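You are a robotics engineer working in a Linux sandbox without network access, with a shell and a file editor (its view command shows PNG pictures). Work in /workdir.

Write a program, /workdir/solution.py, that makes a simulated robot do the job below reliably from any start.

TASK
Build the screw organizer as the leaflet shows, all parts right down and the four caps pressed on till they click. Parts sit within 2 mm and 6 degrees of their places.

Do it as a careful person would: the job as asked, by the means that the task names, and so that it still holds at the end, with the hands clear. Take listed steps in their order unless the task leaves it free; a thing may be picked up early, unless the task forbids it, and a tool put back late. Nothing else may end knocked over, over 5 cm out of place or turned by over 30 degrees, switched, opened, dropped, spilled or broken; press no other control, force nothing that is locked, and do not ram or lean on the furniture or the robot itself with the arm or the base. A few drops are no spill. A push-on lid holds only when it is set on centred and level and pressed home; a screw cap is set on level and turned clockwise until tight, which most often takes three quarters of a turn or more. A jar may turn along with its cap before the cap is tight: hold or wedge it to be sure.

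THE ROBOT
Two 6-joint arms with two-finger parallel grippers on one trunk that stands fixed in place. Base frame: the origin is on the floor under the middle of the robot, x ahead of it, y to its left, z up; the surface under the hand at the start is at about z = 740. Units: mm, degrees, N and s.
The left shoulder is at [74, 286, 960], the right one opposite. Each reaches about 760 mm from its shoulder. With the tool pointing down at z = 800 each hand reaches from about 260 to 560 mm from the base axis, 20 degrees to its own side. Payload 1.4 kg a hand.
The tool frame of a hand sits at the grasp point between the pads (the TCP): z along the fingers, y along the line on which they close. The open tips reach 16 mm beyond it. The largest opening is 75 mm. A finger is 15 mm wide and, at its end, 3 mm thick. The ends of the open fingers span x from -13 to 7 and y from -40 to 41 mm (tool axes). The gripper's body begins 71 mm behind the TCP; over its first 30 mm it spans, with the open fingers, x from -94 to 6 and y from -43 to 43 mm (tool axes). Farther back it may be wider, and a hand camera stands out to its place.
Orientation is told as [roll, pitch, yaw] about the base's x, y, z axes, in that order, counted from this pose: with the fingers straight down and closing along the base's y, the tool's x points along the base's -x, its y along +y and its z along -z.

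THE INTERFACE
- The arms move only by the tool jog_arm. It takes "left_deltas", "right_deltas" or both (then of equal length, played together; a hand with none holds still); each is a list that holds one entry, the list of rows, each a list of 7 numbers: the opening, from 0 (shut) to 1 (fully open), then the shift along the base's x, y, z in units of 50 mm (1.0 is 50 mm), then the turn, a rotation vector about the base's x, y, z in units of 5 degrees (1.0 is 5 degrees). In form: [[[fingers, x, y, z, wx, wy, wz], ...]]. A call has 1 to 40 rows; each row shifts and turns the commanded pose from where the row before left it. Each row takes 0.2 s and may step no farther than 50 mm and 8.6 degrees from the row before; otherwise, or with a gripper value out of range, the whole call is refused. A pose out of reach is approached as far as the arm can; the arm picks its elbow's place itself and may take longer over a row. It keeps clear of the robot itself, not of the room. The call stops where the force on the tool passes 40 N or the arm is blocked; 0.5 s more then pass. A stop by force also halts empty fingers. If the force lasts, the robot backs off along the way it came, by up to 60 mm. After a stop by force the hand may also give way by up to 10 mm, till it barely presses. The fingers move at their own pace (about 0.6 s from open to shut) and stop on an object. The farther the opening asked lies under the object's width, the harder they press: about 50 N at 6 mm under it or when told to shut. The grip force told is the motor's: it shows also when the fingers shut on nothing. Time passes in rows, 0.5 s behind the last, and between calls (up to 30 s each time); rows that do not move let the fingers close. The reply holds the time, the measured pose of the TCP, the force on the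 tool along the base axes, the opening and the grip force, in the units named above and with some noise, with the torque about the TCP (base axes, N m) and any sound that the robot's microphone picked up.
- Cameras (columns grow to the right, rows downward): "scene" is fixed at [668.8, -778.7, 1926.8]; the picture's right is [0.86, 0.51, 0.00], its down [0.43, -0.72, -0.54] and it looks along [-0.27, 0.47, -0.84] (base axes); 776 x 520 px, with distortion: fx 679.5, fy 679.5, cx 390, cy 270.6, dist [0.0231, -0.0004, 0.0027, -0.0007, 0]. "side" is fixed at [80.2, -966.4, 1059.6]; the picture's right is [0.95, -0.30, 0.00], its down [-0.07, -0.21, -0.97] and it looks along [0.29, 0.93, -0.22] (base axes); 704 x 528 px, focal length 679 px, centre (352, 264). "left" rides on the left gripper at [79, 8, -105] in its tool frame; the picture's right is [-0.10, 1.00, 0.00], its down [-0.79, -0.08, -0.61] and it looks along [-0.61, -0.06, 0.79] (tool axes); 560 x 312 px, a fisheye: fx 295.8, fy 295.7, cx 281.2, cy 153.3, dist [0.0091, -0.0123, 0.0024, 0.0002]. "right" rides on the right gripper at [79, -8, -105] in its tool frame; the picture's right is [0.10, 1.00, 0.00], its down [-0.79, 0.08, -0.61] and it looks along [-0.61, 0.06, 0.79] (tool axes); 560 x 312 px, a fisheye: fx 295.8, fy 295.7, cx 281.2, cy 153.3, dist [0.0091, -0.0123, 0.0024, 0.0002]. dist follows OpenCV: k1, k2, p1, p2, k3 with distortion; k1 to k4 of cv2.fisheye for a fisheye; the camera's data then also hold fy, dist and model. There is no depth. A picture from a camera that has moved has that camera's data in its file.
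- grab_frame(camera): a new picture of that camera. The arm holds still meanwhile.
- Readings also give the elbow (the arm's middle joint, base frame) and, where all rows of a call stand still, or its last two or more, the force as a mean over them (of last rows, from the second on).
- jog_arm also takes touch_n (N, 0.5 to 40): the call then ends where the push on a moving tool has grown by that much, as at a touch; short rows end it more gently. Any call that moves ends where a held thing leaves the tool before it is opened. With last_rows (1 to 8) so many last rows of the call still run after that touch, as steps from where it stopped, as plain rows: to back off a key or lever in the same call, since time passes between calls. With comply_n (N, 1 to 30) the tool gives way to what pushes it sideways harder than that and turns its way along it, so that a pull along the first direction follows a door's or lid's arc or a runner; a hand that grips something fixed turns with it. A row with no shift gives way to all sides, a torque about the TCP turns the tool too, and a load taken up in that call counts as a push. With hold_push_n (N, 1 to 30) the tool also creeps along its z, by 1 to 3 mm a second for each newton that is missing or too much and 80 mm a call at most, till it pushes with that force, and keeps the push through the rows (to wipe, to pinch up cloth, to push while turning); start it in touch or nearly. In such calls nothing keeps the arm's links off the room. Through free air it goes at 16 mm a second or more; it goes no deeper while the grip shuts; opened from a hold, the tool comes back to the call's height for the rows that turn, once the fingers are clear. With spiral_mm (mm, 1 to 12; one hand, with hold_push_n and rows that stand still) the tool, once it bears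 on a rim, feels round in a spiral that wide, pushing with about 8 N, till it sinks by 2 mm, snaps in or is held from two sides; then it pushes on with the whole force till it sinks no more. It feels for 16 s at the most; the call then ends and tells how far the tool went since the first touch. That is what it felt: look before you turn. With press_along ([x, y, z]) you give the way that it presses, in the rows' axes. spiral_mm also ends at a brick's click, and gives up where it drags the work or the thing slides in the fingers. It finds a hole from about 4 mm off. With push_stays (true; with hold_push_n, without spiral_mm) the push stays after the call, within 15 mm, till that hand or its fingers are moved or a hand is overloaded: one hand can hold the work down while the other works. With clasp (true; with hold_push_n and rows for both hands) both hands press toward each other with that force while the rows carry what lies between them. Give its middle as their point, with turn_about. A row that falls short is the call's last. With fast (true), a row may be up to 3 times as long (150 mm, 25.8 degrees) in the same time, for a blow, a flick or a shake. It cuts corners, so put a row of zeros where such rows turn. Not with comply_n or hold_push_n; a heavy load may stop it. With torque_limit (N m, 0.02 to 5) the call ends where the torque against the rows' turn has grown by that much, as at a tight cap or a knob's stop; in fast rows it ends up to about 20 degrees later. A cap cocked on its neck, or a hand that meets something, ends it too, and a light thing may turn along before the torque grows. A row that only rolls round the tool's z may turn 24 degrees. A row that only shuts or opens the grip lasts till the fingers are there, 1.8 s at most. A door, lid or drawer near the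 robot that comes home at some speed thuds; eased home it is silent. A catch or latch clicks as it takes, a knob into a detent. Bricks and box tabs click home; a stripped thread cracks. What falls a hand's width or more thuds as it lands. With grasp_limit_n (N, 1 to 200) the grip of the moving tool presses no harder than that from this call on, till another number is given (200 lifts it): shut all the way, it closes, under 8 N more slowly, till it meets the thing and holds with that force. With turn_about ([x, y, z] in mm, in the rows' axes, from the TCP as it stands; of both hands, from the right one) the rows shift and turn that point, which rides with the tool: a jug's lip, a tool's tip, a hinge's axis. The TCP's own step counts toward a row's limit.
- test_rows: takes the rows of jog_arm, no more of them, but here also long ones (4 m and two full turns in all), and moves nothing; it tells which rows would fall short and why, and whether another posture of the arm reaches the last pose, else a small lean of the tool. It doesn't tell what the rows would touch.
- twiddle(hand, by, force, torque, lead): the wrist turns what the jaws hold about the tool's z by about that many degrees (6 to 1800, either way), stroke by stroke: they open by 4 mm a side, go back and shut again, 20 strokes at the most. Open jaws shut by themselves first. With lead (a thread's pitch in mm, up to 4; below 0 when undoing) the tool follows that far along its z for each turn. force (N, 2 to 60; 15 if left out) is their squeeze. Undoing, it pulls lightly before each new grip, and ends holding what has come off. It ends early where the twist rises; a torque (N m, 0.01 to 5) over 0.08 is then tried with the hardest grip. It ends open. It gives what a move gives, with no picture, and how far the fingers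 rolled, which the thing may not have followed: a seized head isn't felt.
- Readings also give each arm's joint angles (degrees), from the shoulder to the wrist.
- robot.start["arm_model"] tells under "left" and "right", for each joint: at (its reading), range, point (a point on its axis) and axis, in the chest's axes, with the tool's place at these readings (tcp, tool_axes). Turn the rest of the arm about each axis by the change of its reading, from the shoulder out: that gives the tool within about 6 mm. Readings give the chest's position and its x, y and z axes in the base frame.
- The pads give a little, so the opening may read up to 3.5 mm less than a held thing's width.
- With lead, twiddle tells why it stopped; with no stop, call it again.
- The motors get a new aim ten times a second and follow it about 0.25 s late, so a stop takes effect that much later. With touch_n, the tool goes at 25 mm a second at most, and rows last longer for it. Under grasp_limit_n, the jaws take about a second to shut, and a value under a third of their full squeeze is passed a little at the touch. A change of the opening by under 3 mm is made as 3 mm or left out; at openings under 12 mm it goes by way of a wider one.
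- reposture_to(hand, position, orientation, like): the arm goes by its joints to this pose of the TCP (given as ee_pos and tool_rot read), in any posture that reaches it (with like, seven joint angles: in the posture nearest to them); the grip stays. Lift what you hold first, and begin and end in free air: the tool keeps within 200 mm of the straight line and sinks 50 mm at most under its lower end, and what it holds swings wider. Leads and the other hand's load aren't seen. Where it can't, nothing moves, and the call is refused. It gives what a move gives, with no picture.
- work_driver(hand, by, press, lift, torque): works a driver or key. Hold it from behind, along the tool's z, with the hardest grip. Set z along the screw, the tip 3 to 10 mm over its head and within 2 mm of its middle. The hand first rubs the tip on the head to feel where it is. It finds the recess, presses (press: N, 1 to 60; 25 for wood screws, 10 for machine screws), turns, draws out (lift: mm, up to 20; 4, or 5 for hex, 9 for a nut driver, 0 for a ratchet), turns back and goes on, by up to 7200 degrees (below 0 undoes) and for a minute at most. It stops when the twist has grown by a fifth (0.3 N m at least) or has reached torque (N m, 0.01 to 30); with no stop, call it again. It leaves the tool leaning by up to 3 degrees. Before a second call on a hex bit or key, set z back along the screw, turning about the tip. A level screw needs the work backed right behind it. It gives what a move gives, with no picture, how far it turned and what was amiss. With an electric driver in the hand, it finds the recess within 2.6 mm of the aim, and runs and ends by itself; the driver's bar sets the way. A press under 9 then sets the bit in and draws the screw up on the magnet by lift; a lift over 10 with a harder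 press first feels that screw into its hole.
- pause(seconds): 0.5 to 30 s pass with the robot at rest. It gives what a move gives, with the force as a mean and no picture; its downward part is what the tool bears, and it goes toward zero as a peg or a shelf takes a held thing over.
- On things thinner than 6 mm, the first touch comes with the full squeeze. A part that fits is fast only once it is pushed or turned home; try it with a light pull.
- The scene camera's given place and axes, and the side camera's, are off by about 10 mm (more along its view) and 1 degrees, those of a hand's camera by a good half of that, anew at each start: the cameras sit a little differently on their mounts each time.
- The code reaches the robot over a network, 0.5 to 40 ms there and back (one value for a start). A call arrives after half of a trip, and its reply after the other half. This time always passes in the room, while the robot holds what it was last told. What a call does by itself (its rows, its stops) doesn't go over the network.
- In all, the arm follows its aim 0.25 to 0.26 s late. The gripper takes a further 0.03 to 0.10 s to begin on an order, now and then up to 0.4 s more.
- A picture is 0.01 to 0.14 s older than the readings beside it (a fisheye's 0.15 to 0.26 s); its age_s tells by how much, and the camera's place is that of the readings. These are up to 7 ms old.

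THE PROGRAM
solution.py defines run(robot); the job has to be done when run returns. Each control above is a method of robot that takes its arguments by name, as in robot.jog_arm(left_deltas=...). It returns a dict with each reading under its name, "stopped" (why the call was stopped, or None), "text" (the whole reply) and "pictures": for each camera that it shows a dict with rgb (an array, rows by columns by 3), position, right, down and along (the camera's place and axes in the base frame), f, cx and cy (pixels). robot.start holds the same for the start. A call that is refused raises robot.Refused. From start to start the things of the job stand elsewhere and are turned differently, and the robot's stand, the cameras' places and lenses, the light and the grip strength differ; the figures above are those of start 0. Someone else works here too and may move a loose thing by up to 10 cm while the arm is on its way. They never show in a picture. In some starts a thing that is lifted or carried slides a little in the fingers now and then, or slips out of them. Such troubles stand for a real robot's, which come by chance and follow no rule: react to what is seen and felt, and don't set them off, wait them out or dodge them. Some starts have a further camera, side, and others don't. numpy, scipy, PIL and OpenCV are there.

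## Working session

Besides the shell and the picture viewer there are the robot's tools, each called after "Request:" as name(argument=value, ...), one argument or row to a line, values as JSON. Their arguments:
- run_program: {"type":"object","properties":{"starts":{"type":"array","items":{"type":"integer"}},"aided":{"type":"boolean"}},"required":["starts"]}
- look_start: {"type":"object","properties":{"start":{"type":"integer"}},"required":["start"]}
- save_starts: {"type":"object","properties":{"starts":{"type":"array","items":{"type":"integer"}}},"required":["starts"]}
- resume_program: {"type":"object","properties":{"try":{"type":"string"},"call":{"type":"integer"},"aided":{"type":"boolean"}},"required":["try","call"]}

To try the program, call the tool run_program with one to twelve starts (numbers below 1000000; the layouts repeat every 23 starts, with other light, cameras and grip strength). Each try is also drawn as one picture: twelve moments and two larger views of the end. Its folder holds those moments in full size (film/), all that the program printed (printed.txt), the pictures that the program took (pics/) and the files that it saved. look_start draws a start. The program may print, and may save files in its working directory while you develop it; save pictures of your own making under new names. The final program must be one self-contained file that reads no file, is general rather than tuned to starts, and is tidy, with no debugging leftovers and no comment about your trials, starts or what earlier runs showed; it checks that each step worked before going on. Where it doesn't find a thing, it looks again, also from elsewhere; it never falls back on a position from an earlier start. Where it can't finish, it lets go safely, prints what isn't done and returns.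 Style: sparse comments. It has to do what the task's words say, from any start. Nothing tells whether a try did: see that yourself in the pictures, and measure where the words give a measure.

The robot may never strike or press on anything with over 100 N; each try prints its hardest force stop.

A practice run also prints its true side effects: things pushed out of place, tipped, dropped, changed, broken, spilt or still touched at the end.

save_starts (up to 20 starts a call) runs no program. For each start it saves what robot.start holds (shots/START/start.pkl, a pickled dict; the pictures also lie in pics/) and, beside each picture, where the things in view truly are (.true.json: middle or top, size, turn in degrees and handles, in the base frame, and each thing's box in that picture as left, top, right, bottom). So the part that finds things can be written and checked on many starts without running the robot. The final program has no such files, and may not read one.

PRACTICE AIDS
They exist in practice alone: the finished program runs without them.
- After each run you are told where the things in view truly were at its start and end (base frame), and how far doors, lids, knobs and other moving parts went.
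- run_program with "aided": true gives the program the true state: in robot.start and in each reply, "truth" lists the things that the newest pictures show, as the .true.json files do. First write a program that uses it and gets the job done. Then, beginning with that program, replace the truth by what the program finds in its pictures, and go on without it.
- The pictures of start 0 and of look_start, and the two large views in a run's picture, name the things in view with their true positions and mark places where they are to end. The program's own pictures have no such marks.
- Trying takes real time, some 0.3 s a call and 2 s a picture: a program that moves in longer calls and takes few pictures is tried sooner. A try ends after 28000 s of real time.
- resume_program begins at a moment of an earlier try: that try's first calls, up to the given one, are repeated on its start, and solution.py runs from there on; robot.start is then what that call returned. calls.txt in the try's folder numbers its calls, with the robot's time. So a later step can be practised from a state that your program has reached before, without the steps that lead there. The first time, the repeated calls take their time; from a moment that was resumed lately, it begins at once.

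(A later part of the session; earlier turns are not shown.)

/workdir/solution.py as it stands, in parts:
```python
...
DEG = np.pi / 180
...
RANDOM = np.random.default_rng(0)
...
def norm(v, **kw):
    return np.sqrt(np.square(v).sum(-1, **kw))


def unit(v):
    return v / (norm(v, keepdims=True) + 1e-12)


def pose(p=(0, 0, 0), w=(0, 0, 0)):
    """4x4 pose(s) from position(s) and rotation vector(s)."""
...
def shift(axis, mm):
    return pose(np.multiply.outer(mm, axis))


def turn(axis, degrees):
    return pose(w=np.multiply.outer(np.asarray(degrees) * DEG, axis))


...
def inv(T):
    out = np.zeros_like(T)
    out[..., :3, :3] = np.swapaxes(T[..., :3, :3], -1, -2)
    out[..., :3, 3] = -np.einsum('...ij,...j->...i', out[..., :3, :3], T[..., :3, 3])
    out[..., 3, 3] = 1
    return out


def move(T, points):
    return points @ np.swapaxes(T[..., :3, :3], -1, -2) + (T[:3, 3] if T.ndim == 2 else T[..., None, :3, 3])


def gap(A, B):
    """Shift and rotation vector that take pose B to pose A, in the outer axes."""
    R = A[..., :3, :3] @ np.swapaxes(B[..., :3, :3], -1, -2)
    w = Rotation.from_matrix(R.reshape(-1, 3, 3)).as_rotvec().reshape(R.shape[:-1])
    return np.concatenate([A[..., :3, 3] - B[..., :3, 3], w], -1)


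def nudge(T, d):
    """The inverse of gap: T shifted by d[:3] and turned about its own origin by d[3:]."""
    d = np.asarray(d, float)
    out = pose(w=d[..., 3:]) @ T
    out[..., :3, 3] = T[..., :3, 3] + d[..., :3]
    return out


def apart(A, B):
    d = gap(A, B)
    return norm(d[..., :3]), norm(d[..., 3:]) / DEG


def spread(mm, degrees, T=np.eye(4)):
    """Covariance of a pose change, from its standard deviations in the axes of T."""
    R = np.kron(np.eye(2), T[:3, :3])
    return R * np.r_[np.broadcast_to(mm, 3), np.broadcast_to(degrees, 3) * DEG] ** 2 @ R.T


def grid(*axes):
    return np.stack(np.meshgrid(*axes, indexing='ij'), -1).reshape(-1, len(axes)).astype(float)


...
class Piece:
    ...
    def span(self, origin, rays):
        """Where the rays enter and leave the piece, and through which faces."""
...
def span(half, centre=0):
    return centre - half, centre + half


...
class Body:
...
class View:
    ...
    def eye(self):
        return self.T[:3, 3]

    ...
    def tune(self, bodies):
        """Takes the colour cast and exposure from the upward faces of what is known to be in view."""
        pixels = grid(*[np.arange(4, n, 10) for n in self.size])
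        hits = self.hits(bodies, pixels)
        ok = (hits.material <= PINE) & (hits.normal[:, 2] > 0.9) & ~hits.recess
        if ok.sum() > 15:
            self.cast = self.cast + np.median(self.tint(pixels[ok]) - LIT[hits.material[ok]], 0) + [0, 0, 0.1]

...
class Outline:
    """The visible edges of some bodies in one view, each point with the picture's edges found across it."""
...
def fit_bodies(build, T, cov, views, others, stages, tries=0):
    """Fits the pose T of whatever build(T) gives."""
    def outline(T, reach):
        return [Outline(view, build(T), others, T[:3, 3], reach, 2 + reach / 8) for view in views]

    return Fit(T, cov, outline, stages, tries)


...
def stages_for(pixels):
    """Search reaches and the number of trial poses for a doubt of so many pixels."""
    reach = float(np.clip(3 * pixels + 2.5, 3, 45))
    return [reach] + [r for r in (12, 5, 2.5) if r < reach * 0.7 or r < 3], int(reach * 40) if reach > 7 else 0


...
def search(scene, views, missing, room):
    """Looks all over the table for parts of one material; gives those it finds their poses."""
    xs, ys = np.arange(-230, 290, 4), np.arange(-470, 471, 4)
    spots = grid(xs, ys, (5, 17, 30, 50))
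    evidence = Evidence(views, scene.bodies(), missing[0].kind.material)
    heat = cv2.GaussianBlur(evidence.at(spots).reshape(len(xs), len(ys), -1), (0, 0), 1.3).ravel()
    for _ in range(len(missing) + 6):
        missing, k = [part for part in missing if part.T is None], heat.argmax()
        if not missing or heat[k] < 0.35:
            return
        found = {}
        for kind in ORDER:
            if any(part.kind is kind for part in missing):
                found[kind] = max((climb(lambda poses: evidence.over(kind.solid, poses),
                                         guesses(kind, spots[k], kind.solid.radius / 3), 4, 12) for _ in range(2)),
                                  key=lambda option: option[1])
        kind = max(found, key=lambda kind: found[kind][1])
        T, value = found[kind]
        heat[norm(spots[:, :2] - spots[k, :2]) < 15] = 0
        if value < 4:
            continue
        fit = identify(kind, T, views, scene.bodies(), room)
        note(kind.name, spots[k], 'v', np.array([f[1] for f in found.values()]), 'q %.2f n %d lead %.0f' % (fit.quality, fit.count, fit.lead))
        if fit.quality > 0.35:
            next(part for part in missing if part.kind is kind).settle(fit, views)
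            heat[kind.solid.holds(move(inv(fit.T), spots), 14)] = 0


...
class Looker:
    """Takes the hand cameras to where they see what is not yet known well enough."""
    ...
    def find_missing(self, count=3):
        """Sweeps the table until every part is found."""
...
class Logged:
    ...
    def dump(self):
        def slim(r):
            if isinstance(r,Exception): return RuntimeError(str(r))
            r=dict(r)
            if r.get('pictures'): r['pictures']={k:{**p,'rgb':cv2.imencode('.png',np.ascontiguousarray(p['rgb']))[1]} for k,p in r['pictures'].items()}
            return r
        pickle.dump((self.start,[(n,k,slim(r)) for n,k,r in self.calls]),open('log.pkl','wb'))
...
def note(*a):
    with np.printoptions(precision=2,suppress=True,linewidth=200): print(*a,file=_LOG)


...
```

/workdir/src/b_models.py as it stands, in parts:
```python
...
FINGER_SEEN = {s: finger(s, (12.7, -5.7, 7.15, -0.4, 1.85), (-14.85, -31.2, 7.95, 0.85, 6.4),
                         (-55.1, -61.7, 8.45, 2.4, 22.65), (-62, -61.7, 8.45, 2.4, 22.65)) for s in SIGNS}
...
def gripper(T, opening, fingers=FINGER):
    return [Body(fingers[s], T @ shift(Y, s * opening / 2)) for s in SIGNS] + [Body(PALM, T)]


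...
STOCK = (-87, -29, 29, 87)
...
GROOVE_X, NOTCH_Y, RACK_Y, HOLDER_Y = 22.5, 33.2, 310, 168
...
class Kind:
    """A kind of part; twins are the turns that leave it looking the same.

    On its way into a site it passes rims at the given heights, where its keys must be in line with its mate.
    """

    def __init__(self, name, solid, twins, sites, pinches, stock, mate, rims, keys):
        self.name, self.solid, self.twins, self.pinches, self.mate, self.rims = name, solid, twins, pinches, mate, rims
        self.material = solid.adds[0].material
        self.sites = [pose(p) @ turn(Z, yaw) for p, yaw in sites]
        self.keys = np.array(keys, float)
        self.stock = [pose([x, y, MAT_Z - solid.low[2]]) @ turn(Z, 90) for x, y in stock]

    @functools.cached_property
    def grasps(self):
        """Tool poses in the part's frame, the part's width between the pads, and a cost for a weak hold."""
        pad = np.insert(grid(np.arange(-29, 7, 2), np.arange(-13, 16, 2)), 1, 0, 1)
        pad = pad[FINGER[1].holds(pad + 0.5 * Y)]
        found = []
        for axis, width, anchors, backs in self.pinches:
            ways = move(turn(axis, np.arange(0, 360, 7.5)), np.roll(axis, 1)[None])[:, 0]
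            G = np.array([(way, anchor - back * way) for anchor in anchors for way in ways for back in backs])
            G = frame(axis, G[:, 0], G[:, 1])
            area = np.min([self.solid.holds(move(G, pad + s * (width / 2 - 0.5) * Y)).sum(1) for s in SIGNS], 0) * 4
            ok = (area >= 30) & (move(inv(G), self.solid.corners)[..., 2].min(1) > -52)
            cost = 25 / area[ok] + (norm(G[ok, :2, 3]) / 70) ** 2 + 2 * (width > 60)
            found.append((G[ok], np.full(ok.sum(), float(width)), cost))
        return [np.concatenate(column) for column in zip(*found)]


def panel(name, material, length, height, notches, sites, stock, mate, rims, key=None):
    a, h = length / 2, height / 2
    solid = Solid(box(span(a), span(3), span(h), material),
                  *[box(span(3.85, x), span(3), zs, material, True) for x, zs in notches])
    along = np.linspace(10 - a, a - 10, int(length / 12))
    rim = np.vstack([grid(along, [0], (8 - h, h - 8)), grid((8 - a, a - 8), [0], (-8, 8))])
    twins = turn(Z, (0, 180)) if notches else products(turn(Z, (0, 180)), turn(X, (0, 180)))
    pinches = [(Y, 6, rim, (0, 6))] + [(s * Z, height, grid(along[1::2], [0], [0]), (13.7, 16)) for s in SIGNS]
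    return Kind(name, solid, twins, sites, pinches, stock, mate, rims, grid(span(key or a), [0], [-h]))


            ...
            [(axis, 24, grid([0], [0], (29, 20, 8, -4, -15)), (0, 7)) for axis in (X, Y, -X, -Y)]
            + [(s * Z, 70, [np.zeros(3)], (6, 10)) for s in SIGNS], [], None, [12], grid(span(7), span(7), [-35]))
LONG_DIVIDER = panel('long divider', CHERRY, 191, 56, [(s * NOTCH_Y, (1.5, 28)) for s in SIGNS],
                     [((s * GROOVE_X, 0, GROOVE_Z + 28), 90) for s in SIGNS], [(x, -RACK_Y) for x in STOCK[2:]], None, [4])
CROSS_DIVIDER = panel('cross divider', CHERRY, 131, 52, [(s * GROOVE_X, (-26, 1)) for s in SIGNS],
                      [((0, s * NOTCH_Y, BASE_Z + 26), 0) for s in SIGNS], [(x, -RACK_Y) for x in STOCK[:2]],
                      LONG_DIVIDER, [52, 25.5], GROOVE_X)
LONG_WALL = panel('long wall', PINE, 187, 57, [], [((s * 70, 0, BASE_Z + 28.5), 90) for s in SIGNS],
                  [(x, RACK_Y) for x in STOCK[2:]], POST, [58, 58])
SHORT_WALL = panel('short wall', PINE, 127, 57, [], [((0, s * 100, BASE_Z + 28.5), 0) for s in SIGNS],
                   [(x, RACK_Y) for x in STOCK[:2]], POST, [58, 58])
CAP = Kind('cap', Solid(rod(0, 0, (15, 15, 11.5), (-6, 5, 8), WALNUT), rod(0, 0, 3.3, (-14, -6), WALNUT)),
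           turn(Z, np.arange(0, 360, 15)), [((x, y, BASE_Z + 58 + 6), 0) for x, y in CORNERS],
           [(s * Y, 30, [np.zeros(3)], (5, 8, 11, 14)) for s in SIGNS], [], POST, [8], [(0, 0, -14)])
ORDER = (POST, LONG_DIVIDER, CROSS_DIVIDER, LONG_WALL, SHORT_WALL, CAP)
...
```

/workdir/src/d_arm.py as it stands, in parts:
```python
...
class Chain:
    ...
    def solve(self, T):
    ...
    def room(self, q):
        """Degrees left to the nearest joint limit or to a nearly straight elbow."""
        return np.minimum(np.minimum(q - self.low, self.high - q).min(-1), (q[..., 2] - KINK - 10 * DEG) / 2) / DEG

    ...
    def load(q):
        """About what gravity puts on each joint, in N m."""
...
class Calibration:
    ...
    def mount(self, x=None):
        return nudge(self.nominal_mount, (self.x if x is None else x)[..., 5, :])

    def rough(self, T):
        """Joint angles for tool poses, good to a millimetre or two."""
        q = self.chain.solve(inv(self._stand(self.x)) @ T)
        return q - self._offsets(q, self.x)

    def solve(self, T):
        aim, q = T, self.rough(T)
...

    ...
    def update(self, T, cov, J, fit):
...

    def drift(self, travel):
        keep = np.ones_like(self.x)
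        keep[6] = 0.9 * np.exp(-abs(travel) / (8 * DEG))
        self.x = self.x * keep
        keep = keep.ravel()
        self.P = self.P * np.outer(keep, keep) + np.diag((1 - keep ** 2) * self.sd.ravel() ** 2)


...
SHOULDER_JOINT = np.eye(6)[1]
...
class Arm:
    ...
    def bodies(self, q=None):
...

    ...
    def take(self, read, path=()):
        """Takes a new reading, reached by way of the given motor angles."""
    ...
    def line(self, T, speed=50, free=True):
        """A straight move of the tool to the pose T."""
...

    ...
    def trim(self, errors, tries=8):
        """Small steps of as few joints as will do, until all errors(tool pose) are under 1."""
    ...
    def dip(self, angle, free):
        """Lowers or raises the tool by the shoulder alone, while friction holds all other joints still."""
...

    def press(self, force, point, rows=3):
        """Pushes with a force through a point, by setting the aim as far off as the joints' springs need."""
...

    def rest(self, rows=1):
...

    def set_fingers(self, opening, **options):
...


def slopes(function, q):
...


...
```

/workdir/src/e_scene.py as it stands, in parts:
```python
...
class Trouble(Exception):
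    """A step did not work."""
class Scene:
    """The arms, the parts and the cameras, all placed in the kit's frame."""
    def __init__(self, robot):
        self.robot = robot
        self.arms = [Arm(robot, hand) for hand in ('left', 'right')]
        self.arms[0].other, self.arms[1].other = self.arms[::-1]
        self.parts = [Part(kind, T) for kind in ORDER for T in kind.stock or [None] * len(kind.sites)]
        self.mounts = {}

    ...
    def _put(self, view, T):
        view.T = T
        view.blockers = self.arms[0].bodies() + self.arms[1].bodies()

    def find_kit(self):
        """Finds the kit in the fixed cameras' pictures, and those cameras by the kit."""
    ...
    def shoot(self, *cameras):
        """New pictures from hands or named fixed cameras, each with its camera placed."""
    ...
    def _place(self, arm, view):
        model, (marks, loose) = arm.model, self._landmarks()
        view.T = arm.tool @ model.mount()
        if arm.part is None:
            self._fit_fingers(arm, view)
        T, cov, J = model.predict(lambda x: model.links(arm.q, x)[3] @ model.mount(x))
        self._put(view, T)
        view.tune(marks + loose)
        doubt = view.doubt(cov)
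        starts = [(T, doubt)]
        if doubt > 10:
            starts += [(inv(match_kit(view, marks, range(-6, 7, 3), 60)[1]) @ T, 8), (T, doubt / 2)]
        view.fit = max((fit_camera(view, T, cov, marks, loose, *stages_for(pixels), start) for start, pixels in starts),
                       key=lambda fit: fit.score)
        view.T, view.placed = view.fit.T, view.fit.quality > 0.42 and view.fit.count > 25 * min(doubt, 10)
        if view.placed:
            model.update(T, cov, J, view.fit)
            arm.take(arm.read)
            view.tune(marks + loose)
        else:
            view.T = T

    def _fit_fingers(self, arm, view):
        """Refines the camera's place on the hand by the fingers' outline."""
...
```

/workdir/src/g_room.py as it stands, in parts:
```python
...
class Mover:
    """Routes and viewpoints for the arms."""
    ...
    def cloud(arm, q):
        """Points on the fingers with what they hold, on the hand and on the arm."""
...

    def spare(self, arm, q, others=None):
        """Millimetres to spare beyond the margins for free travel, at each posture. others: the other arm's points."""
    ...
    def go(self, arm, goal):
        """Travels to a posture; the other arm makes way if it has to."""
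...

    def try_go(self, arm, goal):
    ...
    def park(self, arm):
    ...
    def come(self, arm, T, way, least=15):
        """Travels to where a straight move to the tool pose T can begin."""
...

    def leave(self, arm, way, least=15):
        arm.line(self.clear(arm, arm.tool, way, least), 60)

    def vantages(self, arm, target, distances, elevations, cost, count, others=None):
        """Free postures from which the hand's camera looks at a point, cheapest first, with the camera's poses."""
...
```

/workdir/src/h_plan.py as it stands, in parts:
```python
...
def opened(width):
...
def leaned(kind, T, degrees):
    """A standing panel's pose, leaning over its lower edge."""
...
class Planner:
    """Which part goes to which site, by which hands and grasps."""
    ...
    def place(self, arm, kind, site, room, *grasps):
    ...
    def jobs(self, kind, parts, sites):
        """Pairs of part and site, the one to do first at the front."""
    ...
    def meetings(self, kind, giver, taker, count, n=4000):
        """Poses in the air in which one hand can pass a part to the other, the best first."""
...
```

```bash
cd /workdir; python - <<'E'
def sub(f,a,b,n=1):
    s=open(f).read(); assert a in s,(f,a); open(f,'w').write(s.replace(a,b,n))
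f='src/b_models.py'
sub(f,'where its keys must be in line with its mate.','where its keys must be in line with its\n    mates to within play (along and across).')
sub(f,'stock, mate, rims, keys):','stock, mate, rims, keys, play):')
sub(f,'        self.keys = np.array(keys, float)\n','        self.keys, self.play = np.array(keys, float), np.array(play)\n')
sub(f,'mate, rims, key=None):','mate, rims, play, key=None):')
sub(f,'[0], [-h]))','[0], [-h]), play)')
sub(f,'[], None, [12], grid(span(7), span(7), [-35]))','[], None, [12],\n            grid(span(7), span(7), [-35]), (0.5, 0.5))')
sub(f,"[(x, -RACK_Y) for x in STOCK[2:]], None, [4])","[(x, -RACK_Y) for x in STOCK[2:]],\n                     None, [4], (1, 0.8))")
sub(f,'[52, 25.5], GROOVE_X)','[52, 25.5], (0.85, 0.85), GROOVE_X)')
sub(f,'POST, [58, 58])','POST, [58, 58], (2, 0.5))',2)
sub(f,'[8], [(0, 0, -14)])','[8], [(0, 0, -14)], (0.7, 0.7))')
f='src/e_scene.py'
sub(f,'''        view.T = arm.tool @ model.mount()
        if arm.part is None:
            self._fit_fingers(arm, view)
''','''        read, T = self.placings.get(arm, (np.inf, None))
        if abs(arm.read - read).max() < 0.01 * DEG:
            self._put(view, T)
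            view.tune(marks + loose)
            return
        view.T = arm.tool @ model.mount()
        if arm.part is None:
            self._fit_fingers(arm, view)
''')
sub(f,'''            arm.take(arm.read)
''','''            note('    cam', arm.hand, gap(view.T, T) / np.repeat([1, DEG], 3), 'q %.2f n %d' % (view.fit.quality, view.fit.count))
            self.placings[arm] = arm.read, view.T
            arm.take(arm.read)
''')
sub(f,"        else:\n            view.T = T\n","        else:\n            note('    cam LOST', arm.hand, 'q %.2f n %d' % (view.fit.quality, view.fit.count))\n            view.T = T\n")
sub(f,"self.mounts = {}","self.mounts, self.placings = {}, {}")
f='src/d_arm.py'
sub(f,"np.diag((1 - keep ** 2) * self.sd.ravel() ** 2)","np.diag((1 - keep ** 2 + 0.002 ** 2) * self.sd.ravel() ** 2)")
E
cat > src/k_handle.py <<'E'


# ---------------------------------------------------------------- taking, passing and letting go

def upward(tool):
    """The most upward way in the plane of the pads."""
    return unit(Z - tool[:3, 1] * tool[2, 1])


def refit(solid, T, pivot, cov, views, others, tries=1):
    """Fits a part whose doubt is told about a pivot pose, with a wider doubt if the first fit is poor."""
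    local, best = inv(pivot) @ T, None
    near = min(norm(T[:3, 3] - view.eye) / view.f[0] for view in views)
    for scale in 9 ** np.arange(tries):
        mm = np.sqrt(scale * (np.diag(cov)[:3].max() + np.diag(cov)[3:].max() * solid.radius ** 2))
        fit = fit_bodies(lambda U: [Body(solid, U @ local)], pivot, cov * scale, views, others, *stages_for(0.7 * mm / near))
        fit.T = fit.T @ local
        if best is None or fit.score > best.score + 0.05 * best.count:
            best = fit
        if best.quality > 0.6:
            break
    return best


class Handler:
    """Picks parts up, passes them from hand to hand and lets them go."""

    def __init__(self, scene, mover):
        self.scene, self.mover = scene, mover

    def sight(self, arm, part, mm, degrees):
        """Refines a resting part's pose by the hand's own camera."""
        views = self.scene.shoot(arm)
        fit = refit(part.solid, part.T, part.T, spread((mm, mm, 0.7), (1, 1, degrees)), views, self.scene.bodies(part), 2)
        note('  sight', gap(fit.T, part.T) / np.repeat([1, DEG], 3), 'q %.2f n %d' % (fit.quality, fit.count))
        if fit.quality > 0.45:
            part.T = fit.T
        elif fit.count > 20:
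            part.certain = False
            raise Trouble(f'the {part.kind.name} is not where it was')

    def regrip(self, arm, views, mm, degrees):
        """Refines how the part lies between the pads."""
        part = arm.part
        cov = spread((mm, min(mm, 0.3), mm), (0.4, degrees, 0.4), arm.tool)
        fit = refit(part.solid, part.T, arm.tool, cov, views, self.scene.bodies(part), 3)
        note('  regrip', gap(inv(arm.tool) @ fit.T, arm.grip) / np.repeat([1, DEG], 3), 'q %.2f n %d' % (fit.quality, fit.count), 'grip', gap(inv(arm.tool) @ fit.T, arm.planned) / np.repeat([1, DEG], 3))
        if fit.quality > 0.4:
            arm.grip, part.T = inv(arm.tool) @ fit.T, fit.T
        return fit.quality > 0.4

    def close(self, hold, part, seen):
        """Shuts the fingers on a part seen at a pose; the pads square it up."""
        arm, planned = hold.arm, inv(hold.G)
        slip = gap(inv(arm.tool) @ seen, planned) * [1, 0, 1, 0, 1, 0]
        arm.set_fingers(0)
        note('  closed', arm.opening, hold.width, slip / np.repeat([1, DEG], 3))
        if not hold.width - 4.5 < arm.opening < hold.width + 2:
            arm.set_fingers(opened(hold.width))
            part.certain = False
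            raise Trouble(f'the fingers did not close on the {part.kind.name}')
        arm.part, arm.grip, arm.width, arm.planned, part.held = part, nudge(planned, slip), hold.width, planned, True
        arm.take(arm.read)

    def pick(self, hold, part, T):
        """Takes a part by a grasp told for its pose T, which may be a twin of its own or lean a little."""
        arm, before = hold.arm, part.T
        local, up = inv(part.T) @ T, upward(T @ hold.G)
        arm.asked = opened(hold.width)
        self.mover.come(arm, T @ hold.G, up, 30)
        self.sight(arm, part, 2, 3)
        if norm(move(part.T, part.solid.corners) - move(before, part.solid.corners)).max() > 9:
            raise Trouble(f'the {part.kind.name} has shifted')
        arm.line(shift(up, 10) @ part.T @ local @ hold.G)
        self.sight(arm, part, 0.7, 1.5)
        arm.reach(part.T @ local @ hold.G, 25)
        self.close(hold, part, part.T @ local)
        part.site = None
        self.mover.leave(arm, Z)
        self.regrip(arm, self.scene.shoot(arm), 1, 2)

    def hand_over(self, giver, taker, meetings):
        a, b, part = giver.arm, taker.arm, giver.arm.part
        b.asked = opened(taker.width)
        self.mover.park(b)
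        for T in meetings:
            if self.mover.try_go(a, a.model.solve(T @ giver.G)):
                self.mover.approach(b, part.T @ taker.G @ shift(Z, -BACK_OFF))
                break
        else:
            raise Trouble('no way to a place where the hands can meet')
        fingers = gripper(inv(a.grip), a.opening, FINGER_SEEN)[:2]
        off = np.eye(4)
        for back, mm, degrees in ((18, 2.5, 1.5), (0, 0.8, 0.7)):
            view, = self.scene.shoot(b)
            view.blockers = b.bodies()
            seen = off @ part.T
            fit = refit(part.solid, seen, seen, spread(mm, degrees), [view], [Body(f.solid, seen @ f.T) for f in fingers], 2)
            note('  meet', gap(fit.T, seen) / np.repeat([1, DEG], 3), 'q %.2f n %d' % (fit.quality, fit.count))
            if fit.quality > 0.4:
                off = fit.T @ inv(part.T)
            b.reach(off @ part.T @ taker.G @ shift(Z, -back), 30)
        self.close(taker, part, off @ part.T)
        self.open(a)
        part.held = True
        a.line(a.tool @ shift(Z, -BACK_OFF))
        self.regrip(b, self.scene.shoot(b), 1, 2)

    def open(self, arm):
        arm.rest()
        arm.part.held, arm.part = False, None
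        arm.set_fingers(opened(arm.width))
E
cat > src/m_insert.py <<'E'


# ---------------------------------------------------------------- setting a part in

HOVER, DIP, WALL_SLOPE = 4, 4, 11


class Insertion:
    """Sets the part that an arm holds into a site, watched by its own camera and the other hand's."""

    def __init__(self, handler, planner, arm, site):
        self.handler, self.scene, self.mover, self.arm, self.site = handler, handler.scene, handler.mover, arm, site
        self.part, self.kind = arm.part, arm.part.kind
        reach = planner.place(arm, self.kind, site, self.mover.room(), inv(arm.grip)[None], np.array([arm.width]))
        arm.grip, arm.planned, self.lean = arm.grip @ inv(reach.twins[0]), arm.planned @ inv(reach.twins[0]), reach.leans[0]
        arm.take(arm.read)
        keys = move(site, self.kind.keys)
        mates = [p for p in self.scene.parts if p.kind is self.kind.mate and p.site is not None]
        self.mates = [min(mates, key=lambda p: norm(p.site[:3, 3] - key)) for key in keys if mates]
        self.first = norm(move(self.scene.kit, keys) - arm.chain.root).argmin()
        self.sloped = self.kind in (LONG_WALL, SHORT_WALL)
        self.cameras = [arm]

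    def goal(self, height):
        """The part's pose at a height over the site, in line with its mates as they stand."""
        T = shift(Z, height) @ self.site
        if self.mates:
            keys = move(T, self.kind.keys)
            wanted = np.array([move(mate.T @ inv(mate.site), key) for mate, key in zip(self.mates, keys)])
            swing = np.cross(unit(keys[-1] - keys[0]), unit(wanted[-1] - wanted[0]))
            T = nudge(T, np.r_[(wanted - keys).mean(0), swing * Z])
        return leaned(self.kind, T, self.lean)

    def crossing(self, rim):
        """The pose at a rim and which keys pass it. A wall goes in by one corner and leans on that post for room."""
        T, keys = self.goal(self.kind.rims[rim]), self.kind.keys
        if not self.sloped:
            return T, np.ones(len(keys), bool)
        k, side = (self.first + rim) % 2, np.sign(keys[self.first, 0])
        slope = turn(Y, side * WALL_SLOPE / norm(keys[1] - keys[0]) / DEG)
        return T @ shift(X, side * (-2, 1.5)[rim]) @ pose(keys[k]) @ slope @ pose(-keys[k]), np.arange(2) == k

    def tool_for(self, T):
        return T @ inv(self.arm.grip)

    def drift(self):
        """How the keys move for a radian of the shoulder."""
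        arm = self.arm
        return slopes(lambda q: move(arm.model.tool(q) @ arm.grip, self.kind.keys).mean(1), arm.q)[:, 1]

    def hover(self, rim, dither):
        """The tool pose from which the shoulder alone dips the keys through a rim, and the errors against it."""
        arm, keys, way = self.arm, self.kind.keys, self.drift()
        T, passing = self.crossing(rim)
        q = arm.model.solve(self.tool_for(shift(dither, 1) @ T))
        tool = arm.model.tool(q + SHOULDER_JOINT * HOVER / way[2])
        allowed = 0.45 * self.kind.play * np.where(passing, 1, 2.5)[:, None]

        def errors(tools):
            off = move(tools @ arm.grip, keys) - move(tool @ arm.grip, keys)
            aside = (off - off[..., 2:] * way / way[2]) @ self.site[:3, :2] / allowed
            return np.concatenate([aside.reshape(off.shape[:-2] + (-1,)), off[..., 2] / 2,
                                   gap(tools, tool)[..., 3:] / (1.5 * DEG)], -1)

        return tool, errors

    def depth(self, rim):
        T, passing = self.crossing(rim)
        return (move(T, self.kind.keys) - move(self.part.T, self.kind.keys))[passing, 2].min()

    def doubt(self, views):
        """How loosely some views would fix the keys of the part and its mates, against the play."""
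        total, keys = 0, move(self.part.T, self.kind.keys)
        priors = [spread((2, 0.4, 2), (0.5, 3, 0.5), self.arm.tool)] + [spread((0.5, 0.5, 0.2), 1.5)] * len(self.mates)
        for body, cov, points in zip([self.part] + self.mates, priors, [keys] + list(keys[:, None])):
            H, pivot = np.linalg.inv(cov), body.T[:3, 3]
            for view in views:
                outline = Outline(view, [body], self.scene.bodies(body), pivot, 1, 3)
                J = outline.J[outline.sure]
                H += J.T @ J / max(1, len(J) / 60)
            for point in points:
                K = np.hstack([np.eye(3), np.cross(np.eye(3), point - pivot).T])
                K = self.site[:3, :3].T @ K / np.r_[self.kind.play, 1.2][:, None]
                total += np.trace(K @ np.linalg.solve(H, K.T)) / len(points)
        return np.sqrt(total)

    def post_watcher(self):
        """Brings the other hand's camera to where it adds most to what the own one sees."""
        arm, other = self.arm, self.arm.other
        spot = move(self.part.T, self.kind.keys).mean(0)
        q = arm.model.rough(np.array([arm.tool] + [self.tool_for(self.goal(h)) for h in (0, self.kind.rims[0] + 40)]))
        arm.lens.T = arm.tool @ arm.model.mount()
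        arm.lens.blockers = arm.bodies()

        def cost(q, cameras):
            to = cameras[:, :3, 3] - spot
            return norm(to) / 130 + 2 * (unit(to) @ unit(arm.lens.eye - spot)) ** 2 + RANDOM.random(len(q))

        other.asked, options = 0, []
        for posture, camera in zip(*self.mover.vantages(other, spot, (130 + self.part.solid.radius, 400), (15, 65), cost, 24,
                                                        np.concatenate(self.mover.cloud(arm, q), 1).reshape(-1, 3))):
            other.lens.T = camera
            other.lens.blockers = arm.bodies() + other.bodies(posture)
            options.append((self.doubt([arm.lens, other.lens]), posture))
        options.sort(key=lambda option: option[0])
        note('  watcher', np.array([o[0] for o in options[:1] + options[len(options) // 2:][:1]]), len(options), 'own', self.doubt([arm.lens]).round(2))
        if any(self.mover.try_go(other, posture) for _, posture in options[:6]):
            self.cameras = [arm, other]
        else:
            self.cameras = [arm, *self.scene.mounts]

    def measure(self, mm=0.3, degrees=0.4):
        views = [view for view in self.scene.shoot(*self.cameras) if view.placed]
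        if not views or not self.handler.regrip(self.arm, views, mm, degrees):
            raise Trouble(f'the {self.kind.name} is not seen in the hand')
        for mate in self.mates:
            foot = mate.T @ shift(Z, mate.solid.low[2] + 6)
            fit = refit(mate.solid, mate.T, foot, spread((0.3, 0.3, 0.1), 0.8), views, self.scene.bodies(mate), 2)
            note('   mate', gap(fit.T, mate.site) / np.repeat([1, DEG], 3), 'q %.2f n %d' % (fit.quality, fit.count))
            if fit.quality > 0.45:
                mate.T = fit.T

    def line_up(self, rim, dither):
        for look in range(5):
            tool, errors = self.hover(rim, dither)
            note('  lineup', errors(self.arm.tool))
            if look and abs(errors(self.arm.tool)).max() < 1.25:
                return
            if apart(tool, self.arm.tool)[0] > 4:
                self.arm.line(tool, 25)
            self.arm.trim(errors, 5)
            self.measure()

    def pass_rim(self, rim):
        for attempt in range(10):
            self.line_up(rim, self.site[:3, :2] @ (RANDOM.normal(size=2) * self.kind.play) * 0.25 * min(attempt // 2, 3))
            for extra in (0, 3):
                self.arm.dip((self.depth(rim) - DIP - extra) / self.drift()[2], False)
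                felt = self.depth(rim)
                self.measure()
                note(' DIP', self.kind.name, rim, attempt, 'felt %.1f seen %.1f' % (felt, self.depth(rim)), self.arm.force)
                if self.depth(rim) > 1.6:
                    return
            self.arm.dip((self.depth(rim) + HOVER) / self.drift()[2], True)
        raise Trouble(f'the {self.kind.name} does not go in')

    def height(self):
        return (move(self.part.T, self.kind.keys) - move(self.goal(0), self.kind.keys))[:, 2].min()

    def seat(self):
        arm = self.arm
        if self.sloped:
            arm.line(self.tool_for(self.goal(42)), 25, False)
        arm.line(self.tool_for(self.goal(-1.5)), 30, False)
        for force in (4, 9, 15, 22, 28):
            arm.press(-force * Z, self.part.T[:3, 3] if self.kind is CAP else arm.tool[:3, 3])
            clicked = 'click' in arm.sounds
            felt, f = self.height(), arm.force
            self.measure(0.5, 0.8)
            note(' PRESS', force, 'felt %.1f seen %.1f' % (felt, self.height()), f, clicked)
            if clicked if self.kind is CAP else self.height() < 0.7:
                break
        arm.rest(3)

    def run(self):
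        arm = self.arm
        self.mover.come(arm, self.tool_for(self.crossing(0)[0]), Z, 12)
        self.post_watcher()
        self.measure(1, 2)
        for rim in range(len(self.kind.rims)):
            self.pass_rim(rim)
        self.seat()
        self.handler.open(arm)
        self.mover.leave(arm, upward(arm.tool))
        part = self.part
        views = self.scene.shoot(*self.cameras)
        fit = refit(part.solid, part.T, part.T, spread(0.7, 1.2), views, self.scene.bodies(part), 3)
        note(' FINAL', gap(fit.T, self.site) / np.repeat([1, DEG], 3), 'q %.2f n %d' % (fit.quality, fit.count))
        part.T, part.site = fit.T, self.site
E
cat > src/p_main.py <<'E'


# ---------------------------------------------------------------- the job

class Builder:
    def __init__(self, robot):
        self.scene = Scene(robot)
        self.mover = Mover(self.scene)
        self.looker, self.planner = Looker(self.scene, self.mover), Planner(self.scene, self.mover)
        self.handler = Handler(self.scene, self.mover)

    def open_sites(self, kind):
        return [site for site in kind.sites if not any(part.site is site for part in self.scene.parts)]

    def carry(self, part, site):
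        """Takes a part to a site, through as many hands as it needs."""
        for _ in range(5):
            holds, T = self.planner.holds(part, site)
            if not part.held:
                self.handler.pick(holds[0], part, T)
            elif len(holds) > 1:
                self.handler.hand_over(*holds[:2], self.planner.meetings(part.kind, *holds[:2], 6))
            else:
                Insertion(self.handler, self.planner, holds[0].arm, site).run()
                return
        raise Trouble(f'the {part.kind.name} does not come to lie right in the hand')

    def begin(self):
        self.scene.find_kit()
        for arm in self.scene.arms:
            self.mover.park(arm)
        self.looker.find_missing()

    def step(self):
        """Sets one more part in; tells whether there was one."""
        for kind in ORDER:
            sites = self.open_sites(kind)
            if sites:
                parts = [part for part in self.scene.parts if part.kind is kind and part.site is None and part.T is not None]
                self.carry(*self.planner.jobs(kind, parts, sites)[0])
                return True
        return False
E
python - <<'E'
f='/workdir/src/g_room.py'
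s=open(f).read()
s=s.replace('''    def leave(self, arm, way, least=15):''','''    def approach(self, arm, T):
        """Travels to a tool pose close to the other hand, the last of the way along the fingers."""
        backs = T @ shift(Z, -np.arange(0, 100, 10))
        q = arm.model.rough(backs)
        count = max(np.cumprod(arm.chain.room(q) > 1).sum(), 1)
        k = np.minimum(self.spare(arm, q[:count]), 2).argmax()
        if not self.try_go(arm, arm.model.solve(backs[k])):
            raise Trouble('no free way to the other hand')
        if k:
            arm.line(T)

    def leave(self, arm, way, least=15):''')
open(f,'w').write(s)
E
cat > dev/full.py <<'E'
import os, traceback
def save_state(b, robot, name):
    sc=b.scene
    def site(p):
        return None if p.site is None else [k for k,s in enumerate(p.kind.sites) if s is p.site][0]
    st=dict(parts=[(p.T,site(p),p.held,p.fails,p.certain) for p in sc.parts],mounts=sc.mounts,start=robot.start,
            arms=[(dict(x=a.model.x,P=a.model.P,kit=a.model.kit),{k:v for k,v in vars(a).items() if k not in('robot','chain','lens','model','part','other')},
                   None if a.part is None else sc.parts.index(a.part)) for a in sc.arms], n=robot.n)
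    pickle.dump(st,open(name,'wb'))
def load_state(b, st):
    sc=b.scene; sc.mounts=st['mounts']
    for p,(T,k,p.held,p.fails,p.certain) in zip(sc.parts,st['parts']):
        p.T=T; p.site=None if k is None else p.kind.sites[k]
    for a,(m,d,k) in zip(sc.arms,st['arms']):
        vars(a.model).update(m); vars(a).update(d); a.part=None if k is None else sc.parts[k]
def run(robot):
    robot=Logged(robot); st=None
    if RESUME:
        st=pickle.load(open(RESUME,'rb')); robot.start=st['start']; robot.n=st['n']
    b=Builder(robot); t0=_time.time()
    try:
        if st: load_state(b,st)
        else: b.begin()
        for k in range(STEPS):
            save_state(b,robot,'state%d.pkl'%robot.n)
            note('=== step',sum(p.site is not None for p in b.scene.parts),'call',robot.n,'t',getattr(robot,'t',0),'real %.0f cpu %.0f'%(_time.time()-t0,_time.process_time()))
            if not b.step(): break
    except Exception: note(traceback.format_exc()); print(traceback.format_exc()[-300:])
    finally:
        save_state(b,robot,'state%d.pkl'%robot.n)
        note('=== end',sum(p.site is not None for p in b.scene.parts),'call',robot.n,'t',getattr(robot,'t',0),'real %.0f cpu %.0f'%(_time.time()-t0,_time.process_time())); robot.dump()
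E
cat > build.py <<'E'
import sys,glob
src=''.join(open(f).read() for f in sorted(glob.glob('/workdir/src/*.py')))
opts=dict(RESUME=None,STEPS=40)
for extra in sys.argv[1:]:
    if '=' in extra: k,v=extra.split('='); opts[k]=int(v) if v.isdigit() else '/workdir/runs/'+v
    else: src+='\n\n'+open(f'/workdir/dev/{extra}.py').read()
src+='\n'+''.join(f'{k}={v!r}\n' for k,v in opts.items())
open('/workdir/solution.py','w').write(src)
compile(src,'solution.py','exec'); print(len(src.splitlines()),'lines')
E
python build.py log full STEPS=2; python -m pyflakes solution.py 2>/dev/null | head
```

```text
2175 lines
```

Request:
run_program(
  starts=[0,9],
)

```text
start 0: the program ran to its end; ended at 152 s after 108 calls; force stops 0; side effects: none; picture: runs/012_start0/film.png
truly, at the start (base frame, mm): corner post middle [269.0, 151.0, 775.0], turned -178.0 degrees; corner post middle [264.0, 224.0, 775.0], turned 8.0 degrees; corner post middle [533.0, 102.0, 775.0], turned -143.0 degrees; corner post middle [581.0, 189.0, 775.0], turned -156.0 degrees; long wall middle [482.0, 190.0, 778.0], turned -90.0 degrees; long wall middle [424.0, 190.0, 778.0], turned -90.0 degrees; short wall middle [366.0, 190.0, 778.0], turned -90.0 degrees; short wall middle [308.0, 190.0, 778.0], turned -90.0 degrees; long divider middle [424.0, -430.0, 777.0], turned -90.0 degrees; cross divider middle [308.0, -430.0, 775.0], turned -90.0 degrees; long divider middle [482.0, -430.0, 777.0], turned -90.0 degrees; cross divider middle [366.0, -430.0, 775.0], turned -90.0 degrees; post cap middle [260.0, -233.0, 751.0], turned -48.0 degrees; post cap middle [366.0, -288.0, 762.0], turned -90.0 degrees; post cap middle [424.0, -288.0, 762.0], turned -90.0 degrees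; post cap middle [534.0, -227.0, 751.0], turned 121.0 degrees
truly, at the end (base frame, mm): corner post middle [465.0, -220.0, 790.0], turned 90.0 degrees; corner post middle [264.0, 224.0, 775.0], turned 8.0 degrees; corner post middle [465.0, -20.0, 790.0], turned -180.0 degrees; corner post middle [581.0, 189.0, 775.0], turned -156.0 degrees; long wall middle [482.0, 190.0, 778.0], turned -90.0 degrees; long wall middle [424.0, 190.0, 778.0], turned -90.0 degrees; short wall middle [366.0, 190.0, 778.0], turned -90.0 degrees; short wall middle [308.0, 190.0, 778.0], turned -90.0 degrees; long divider middle [424.0, -430.0, 777.0], turned -90.0 degrees; cross divider middle [308.0, -430.0, 775.0], turned -90.0 degrees; long divider middle [482.0, -430.0, 777.0], turned -90.0 degrees; cross divider middle [366.0, -430.0, 775.0], turned -90.0 degrees; post cap middle [260.0, -233.0, 751.0], turned -48.0 degrees; post cap middle [366.0, -288.0, 762.0], turned -90.0 degrees; post cap middle [424.0, -288.0, 762.0], turned -90.0 degrees; post cap middle [534.0, -227.0, 751.0], turned 121.0 degrees

start 9: the program ran to its end; ended at 136 s after 70 calls; force stops 0; side effects: none; picture: runs/012_start9/film.png
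truly, at the start (base frame, mm): corner post middle [251.0, 198.0, 775.0], turned -111.0 degrees; corner post middle [234.0, 365.0, 775.0], turned 8.0 degrees; corner post middle [534.0, 234.0, 775.0], turned 155.0 degrees; corner post middle [540.0, 295.0, 775.0], turned 12.0 degrees; long wall middle [482.0, 340.0, 778.0], turned -90.0 degrees; long wall middle [424.0, 340.0, 778.0], turned -90.0 degrees; short wall middle [366.0, 340.0, 778.0], turned -90.0 degrees; short wall middle [308.0, 340.0, 778.0], turned -90.0 degrees; long divider middle [424.0, -280.0, 777.0], turned -90.0 degrees; cross divider middle [308.0, -280.0, 775.0], turned -90.0 degrees; long divider middle [482.0, -280.0, 777.0], turned -90.0 degrees; cross divider middle [366.0, -280.0, 775.0], turned -90.0 degrees; post cap middle [264.0, -231.0, 751.0], turned -41.0 degrees; post cap middle [366.0, -138.0, 762.0], turned -90.0 degrees; post cap middle [424.0, -138.0, 762.0], turned -90.0 degrees; post cap middle [543.0, -141.0, 751.0], turned 42.0 degrees
truly, at the end (base frame, mm): corner post middle [251.0, 198.0, 775.0], turned -111.0 degrees; corner post middle [234.0, 365.0, 775.0], turned 8.0 degrees; corner post middle [465.0, 130.0, 790.0], turned -180.0 degrees; corner post middle [540.0, 295.0, 775.0], turned 12.0 degrees; long wall middle [482.0, 340.0, 778.0], turned -90.0 degrees; long wall middle [424.0, 340.0, 778.0], turned -90.0 degrees; short wall middle [366.0, 340.0, 778.0], turned -90.0 degrees; short wall middle [308.0, 340.0, 778.0], turned -90.0 degrees; long divider middle [424.0, -280.0, 777.0], turned -90.0 degrees; cross divider middle [308.0, -280.0, 775.0], turned -90.0 degrees; long divider middle [482.0, -280.0, 777.0], turned -90.0 degrees; cross divider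 middle [366.0, -280.0, 775.0], turned -90.0 degrees; post cap middle [264.0, -231.0, 751.0], turned -41.0 degrees; post cap middle [366.0, -138.0, 762.0], turned -90.0 degrees; post cap middle [424.0, -138.0, 762.0], turned -90.0 degrees; post cap middle [543.0, -141.0, 751.0], turned 42.0 degrees
~~~~~~~~~~~~~~^^^^^^^^^^^^^^^^^^^
  File "solution.py", line 1851, in pick
    self.sight(arm, part, 2, 3)
    ~~~~~~~~~~^^^^^^^^^^^^^^^^^
  File "solution.py", line 1820, in sight
    raise Trouble(f'the {part.kind.name} is not where it was')
<run_path>.Trouble: the corner post is not where it was
```

```bash
cd /workdir; d=$(ls -d runs/*_start0 | tail -1); echo $d; grep -v "^sweep" $d/dev.txt | cut -c1-230 | tail -n +12 | head -90
```

```text
runs/012_start0
TEXT right ["right joints allow a turn about the tool's z of: [90.0, -140.0]"]
    cam right [-1.2   1.51  1.14 -0.    0.23  0.01] q 0.70 n 1414
TEXT right ["right joints allow a turn about the tool's z of: [80.0, -160.0]"]
    cam right [ 1.08 -0.09  0.82  0.28  0.    0.11] q 0.63 n 1687
TEXT right ["right joints allow a turn about the tool's z of: [120.0, -120.0]"]
cap [ 138. -106.   17.] v [-5.52 54.33] q 0.81 n 369 lead 106
cap [ -30. -170.   30.] v [13.76 48.44] q 0.77 n 306 lead 56
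corner post [-126.  270.   30.] v [78.32 47.12] q 0.69 n 541 lead 46
cap [  30. -170.   30.] v [12.91 39.1 ] q 0.71 n 266 lead 67
corner post [138. 222.  17.] v [62.33 46.93] q 0.77 n 420 lead 52
corner post [-130.  342.   17.] v [67.81 39.77] q 0.75 n 293 lead 35
cap [-134. -114.   17.] v [ 9.5  26.84] q 0.72 n 179 lead 49
corner post [-130.  298.   17.] v [81.37] q 0.73 n 390 lead 30
=== step 0 call 20 t 33.5 real 68 cpu 18
costs corner post [[1.3, 1.0, 1.2, 0.8], [8.1, 2.5, 1.6, 1.2], [1.4, 7.9, 7.9, 1.1], [2.4, 1.2, 1.2, 0.8]] [(np.int64(1), np.int64(2)), (np.int64(0), np.int64(1)), (np.int64(2), np.int64(0)), (np.int64(3), np.int64(3))]
holds corner post 1.4 [('left', [4.0, 0.0, 26.0], [-0.61, 0.0, -0.79])]
TEXT left ["left joints allow a turn about the tool's z of: [180.0, -50.0]"]
    cam left [-0.72  1.35 -1.5   0.21  0.3   0.01] q 0.62 n 216
  sight [ 1.12  1.71 -0.76 -0.03  0.09 -0.05] q 0.81 n 165
TEXT left ["left joints allow a turn about the tool's z of: [180.0, -50.0]"]
    cam left [-0.68  0.7   0.28  0.08 -0.17  0.13] q 0.58 n 229
  sight [-0.85 -1.58  0.84  0.4  -0.57  0.34] q 0.73 n 252
TEXT left ["left joints allow a turn about the tool's z of: [180.0, -50.0]"]
TEXT left ["left joints allow a turn about the tool's z of: [180.0, -50.0]"]
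  closed 23.6 24.0 [ 0.68 -0.   -0.39  0.   -0.03  0.  ]
TEXT left ["left joints allow a turn about the tool's z of: [180.0, -50.0]"]
    cam left [-0.18 -0.21  2.27 -0.15  0.15 -0.1 ] q 0.65 n 226
  regrip [-0.48  0.3   0.47 -0.12  0.    0.07] q 0.65 n 229 grip [ 0.2   0.3   0.08 -0.12 -0.03  0.07]
holds corner post -4.5 [('left', [4.0, 0.0, 26.0], [-0.61, 0.0, -0.79])]
TEXT left ["left joints allow a turn about the tool's z of: [160.0, -80.0]"]
  watcher [0.56 0.6 ] 24 own 1.04
TEXT right ["right joints allow a turn about the tool's z of: [10.0, -230.0]"]
    cam left [ 1.34  1.7  -1.64  0.46 -0.1  -0.02] q 0.70 n 472
    cam right [-0.72 -1.62  0.45  0.28  0.09  0.46] q 0.76 n 733
  regrip [0.57 0.08 0.08 0.13 0.67 0.25] q 0.64 n 319 grip [0.77 0.38 0.16 0.01 0.63 0.33]
  lineup [  9.58 -19.33   9.74 -19.02   9.94 -20.17  10.1  -19.86   1.26   1.12   1.41   1.28   0.76   0.86  -0.3 ]
TEXT left ["left joints allow a turn about the tool's z of: [160.0, -80.0]"]
   trim [  9.58 -19.33   9.74 -19.02   9.94 -20.17  10.1  -19.86   1.26   1.12   1.41   1.28   0.76   0.86  -0.3 ] [-0.    0.38 -0.   -0.69 -0.   -1.7 ]
TEXT left ["left joints allow a turn about the tool's z of: [160.0, -80.0]"]
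   trim [ 4.95 -4.59  4.   -4.57  5.29 -4.    4.34 -3.99  0.27  0.26  0.42  0.41  0.04  0.82  0.57] [-0.   -0.   -0.   -0.32 -0.   -0.  ]
TEXT left ["left joints allow a turn about the tool's z of: [160.0, -80.0]"]
   trim [ 4.5  -3.66  3.57 -3.66  4.84 -3.08  3.9  -3.08  0.32  0.32  0.47  0.47  0.01  0.8   0.56] [-0.   -0.   -0.   -0.27 -0.   -0.  ]
TEXT left ["left joints allow a turn about the tool's z of: [160.0, -80.0]"]
   trim [-2.83  3.59 -3.66  3.49 -2.59  4.28 -3.42  4.18  0.64  0.68  0.74  0.78 -0.23  0.56  0.57] [-0.   -0.   -0.    0.22 -0.    0.19]
TEXT left ["left joints allow a turn about the tool's z of: [160.0, -80.0]"]
   trim [-2.54  3.76 -3.37  3.66 -2.3   4.44 -3.13  4.34  0.63  0.67  0.74  0.78 -0.23  0.57  0.57] [-0.   -0.   -0.    0.2  -0.    0.25]
    cam left [-0.09  0.73 -0.34  0.17  0.02 -0.03] q 0.66 n 468
    cam right [-0.38  0.02  0.26 -0.03  0.16  0.1 ] q 0.78 n 720
  regrip [ 0.15 -0.05 -0.28  0.16  0.35  0.16] q 0.63 n 319 grip [ 0.92  0.33 -0.11  0.18  0.98  0.48]
  lineup [ 2.71 -4.68  2.39 -4.63  3.1  -4.82  2.79 -4.76  0.36  0.34  0.53  0.51  0.13  0.93  0.16]
TEXT left ["left joints allow a turn about the tool's z of: [160.0, -80.0]"]
   trim [ 2.71 -4.68  2.39 -4.63  3.1  -4.82  2.79 -4.76  0.36  0.34  0.53  0.51  0.13  0.93  0.16] [-0.   -0.   -0.   -0.19 -0.   -0.36]
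TEXT left ["left joints allow a turn about the tool's z of: [160.0, -80.0]"]
   trim [-0.4   3.17 -1.17  3.04 -0.05  3.71 -0.83  3.57  0.54  0.59  0.69  0.74 -0.29  0.82  0.54] [-0.   -0.   -0.   -0.   -0.    0.55]
TEXT left ["left joints allow a turn about the tool's z of: [160.0, -80.0]"]
   trim [-0.96 -1.3  -1.1  -1.28 -0.61 -1.54 -0.75 -1.51  0.63  0.62  0.78  0.77  0.06  0.81  0.07] [-0.   -0.   -0.   -0.   -0.   -0.23]
TEXT left ["left joints allow a turn about the tool's z of: [160.0, -80.0]"]
   trim [-1.03  1.06 -1.37  1.02 -0.69  1.09 -1.03  1.05  0.67  0.69  0.82  0.84 -0.09  0.8   0.23] [-0.   -0.   -0.   -0.   -0.    0.17]
TEXT left ["left joints allow a turn about the tool's z of: [160.0, -80.0]"]
   trim [-1.27  1.65 -1.6   1.61 -0.93  1.69 -1.26  1.64  0.74  0.75  0.88  0.9  -0.11  0.79  0.23] [-0.   -0.   -0.   -0.   -0.    0.27]
    cam left [ 0.43 -0.05  0.05 -0.03 -0.09 -0.  ] q 0.69 n 460
    cam right [-0.1   0.04  0.15  0.    0.03  0.03] q 0.75 n 718
  regrip [-0.05 -0.04 -0.02  0.01 -0.37  0.06] q 0.62 n 323 grip [ 0.87  0.28 -0.13  0.19  0.6   0.55]
  lineup [-4.38  0.22 -4.4   0.23 -4.16  0.02 -4.18  0.03  0.93  0.93  1.02  1.02  0.03  0.5   0.  ]
TEXT left ["left joints allow a turn about the tool's z of: [160.0, -80.0]"]
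   trim [-4.38  0.22 -4.4   0.23 -4.16  0.02 -4.18  0.03  0.93  0.93  1.02  1.02  0.03  0.5   0.  ] [-0.   -0.   -0.    0.19  0.17 -0.  ]
TEXT left ["left joints allow a turn about the tool's z of: [160.0, -80.0]"]
   trim [ 2.9  -3.67  2.87 -3.6   3.22 -4.03  3.19 -3.96  0.63  0.6   0.77  0.73  0.17  0.75 -0.03] [-0.   -0.   -0.   -0.21 -0.   -0.18]
TEXT left ["left joints allow a turn about the tool's z of: [160.0, -80.0]"]
   trim [ 3.02 -2.11  2.9  -2.08  3.34 -2.36  3.22 -2.32  0.66  0.64  0.79  0.78  0.09  0.76  0.04] [-0.   -0.   -0.   -0.19 -0.   -0.  ]
TEXT left ["left joints allow a turn about the tool's z of: [160.0, -80.0]"]
   trim [-7.19  8.34 -7.12  8.22 -7.02  8.2  -6.94  8.08  1.2   1.24  1.27  1.32 -0.26  0.41  0.02] [-0.   -0.   -0.    0.5  -0.    0.29]
    cam left [ 0.03  0.3  -0.04  0.09 -0.02 -0.01] q 0.68 n 466
    cam right [-0.05 -0.02  0.05  0.01  0.02  0.02] q 0.77 n 717
  regrip [ 0.1   0.03 -0.1  -0.   -0.17  0.02] q 0.65 n 327 grip [ 0.96  0.32 -0.23  0.18  0.43  0.57]
  lineup [ 0.35 -2.24  0.52 -2.17  0.58 -2.72  0.76 -2.65  0.81  0.78  0.91  0.88  0.17  0.55 -0.15]
TEXT left ["left joints allow a turn about the tool's z of: [160.0, -80.0]"]
   trim [ 0.35 -2.24  0.52 -2.17  0.58 -2.72  0.76 -2.65  0.81  0.78  0.91  0.88  0.17  0.55 -0.15] [-0.  -0.  -0.  -0.  -0.  -0.4]
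TEXT left ["left joints allow a turn about the tool's z of: [160.0, -80.0]"]
   trim [ 0.14  2.12 -0.1   2.07  0.37  2.18  0.13  2.13  0.89  0.91  0.99  1.01 -0.11  0.54  0.17] [-0.   -0.   -0.   -0.   -0.    0.34]
    cam left [ 0.02  0.2  -0.03  0.03 -0.   -0.02] q 0.69 n 465
    cam right [-0.05 -0.02  0.03  0.01  0.01  0.01] q 0.77 n 718
  regrip [ 0.01 -0.03  0.03  0.1  -0.02  0.09] q 0.64 n 330 grip [ 0.97  0.28 -0.19  0.28  0.41  0.66]
  lineup [-0.24  0.02 -0.09  0.03 -0.01 -0.36  0.14 -0.36  0.87  0.87  0.97  0.97  0.02  0.53 -0.1 ]
TEXT left ["left joints allow a turn about the tool's z of: [160.0, -80.0]"]
    cam left [-0.07 -0.1  -0.12 -0.01 -0.01  0.  ] q 0.69 n 433
    cam right [ 0.04 -0.05  0.02 -0.01  0.    0.  ] q 0.77 n 702
  regrip [ 0.05 -0.07  0.07  0.06  0.06  0.05] q 0.67 n 308 grip [ 1.02  0.22 -0.12  0.35  0.47  0.71]
 DIP corner post 0 0 felt 1.1 seen 1.3 [-2.9   2.46  1.94]
TEXT left ["left joints allow a turn about the tool's z of: [160.0, -80.0]"]
```

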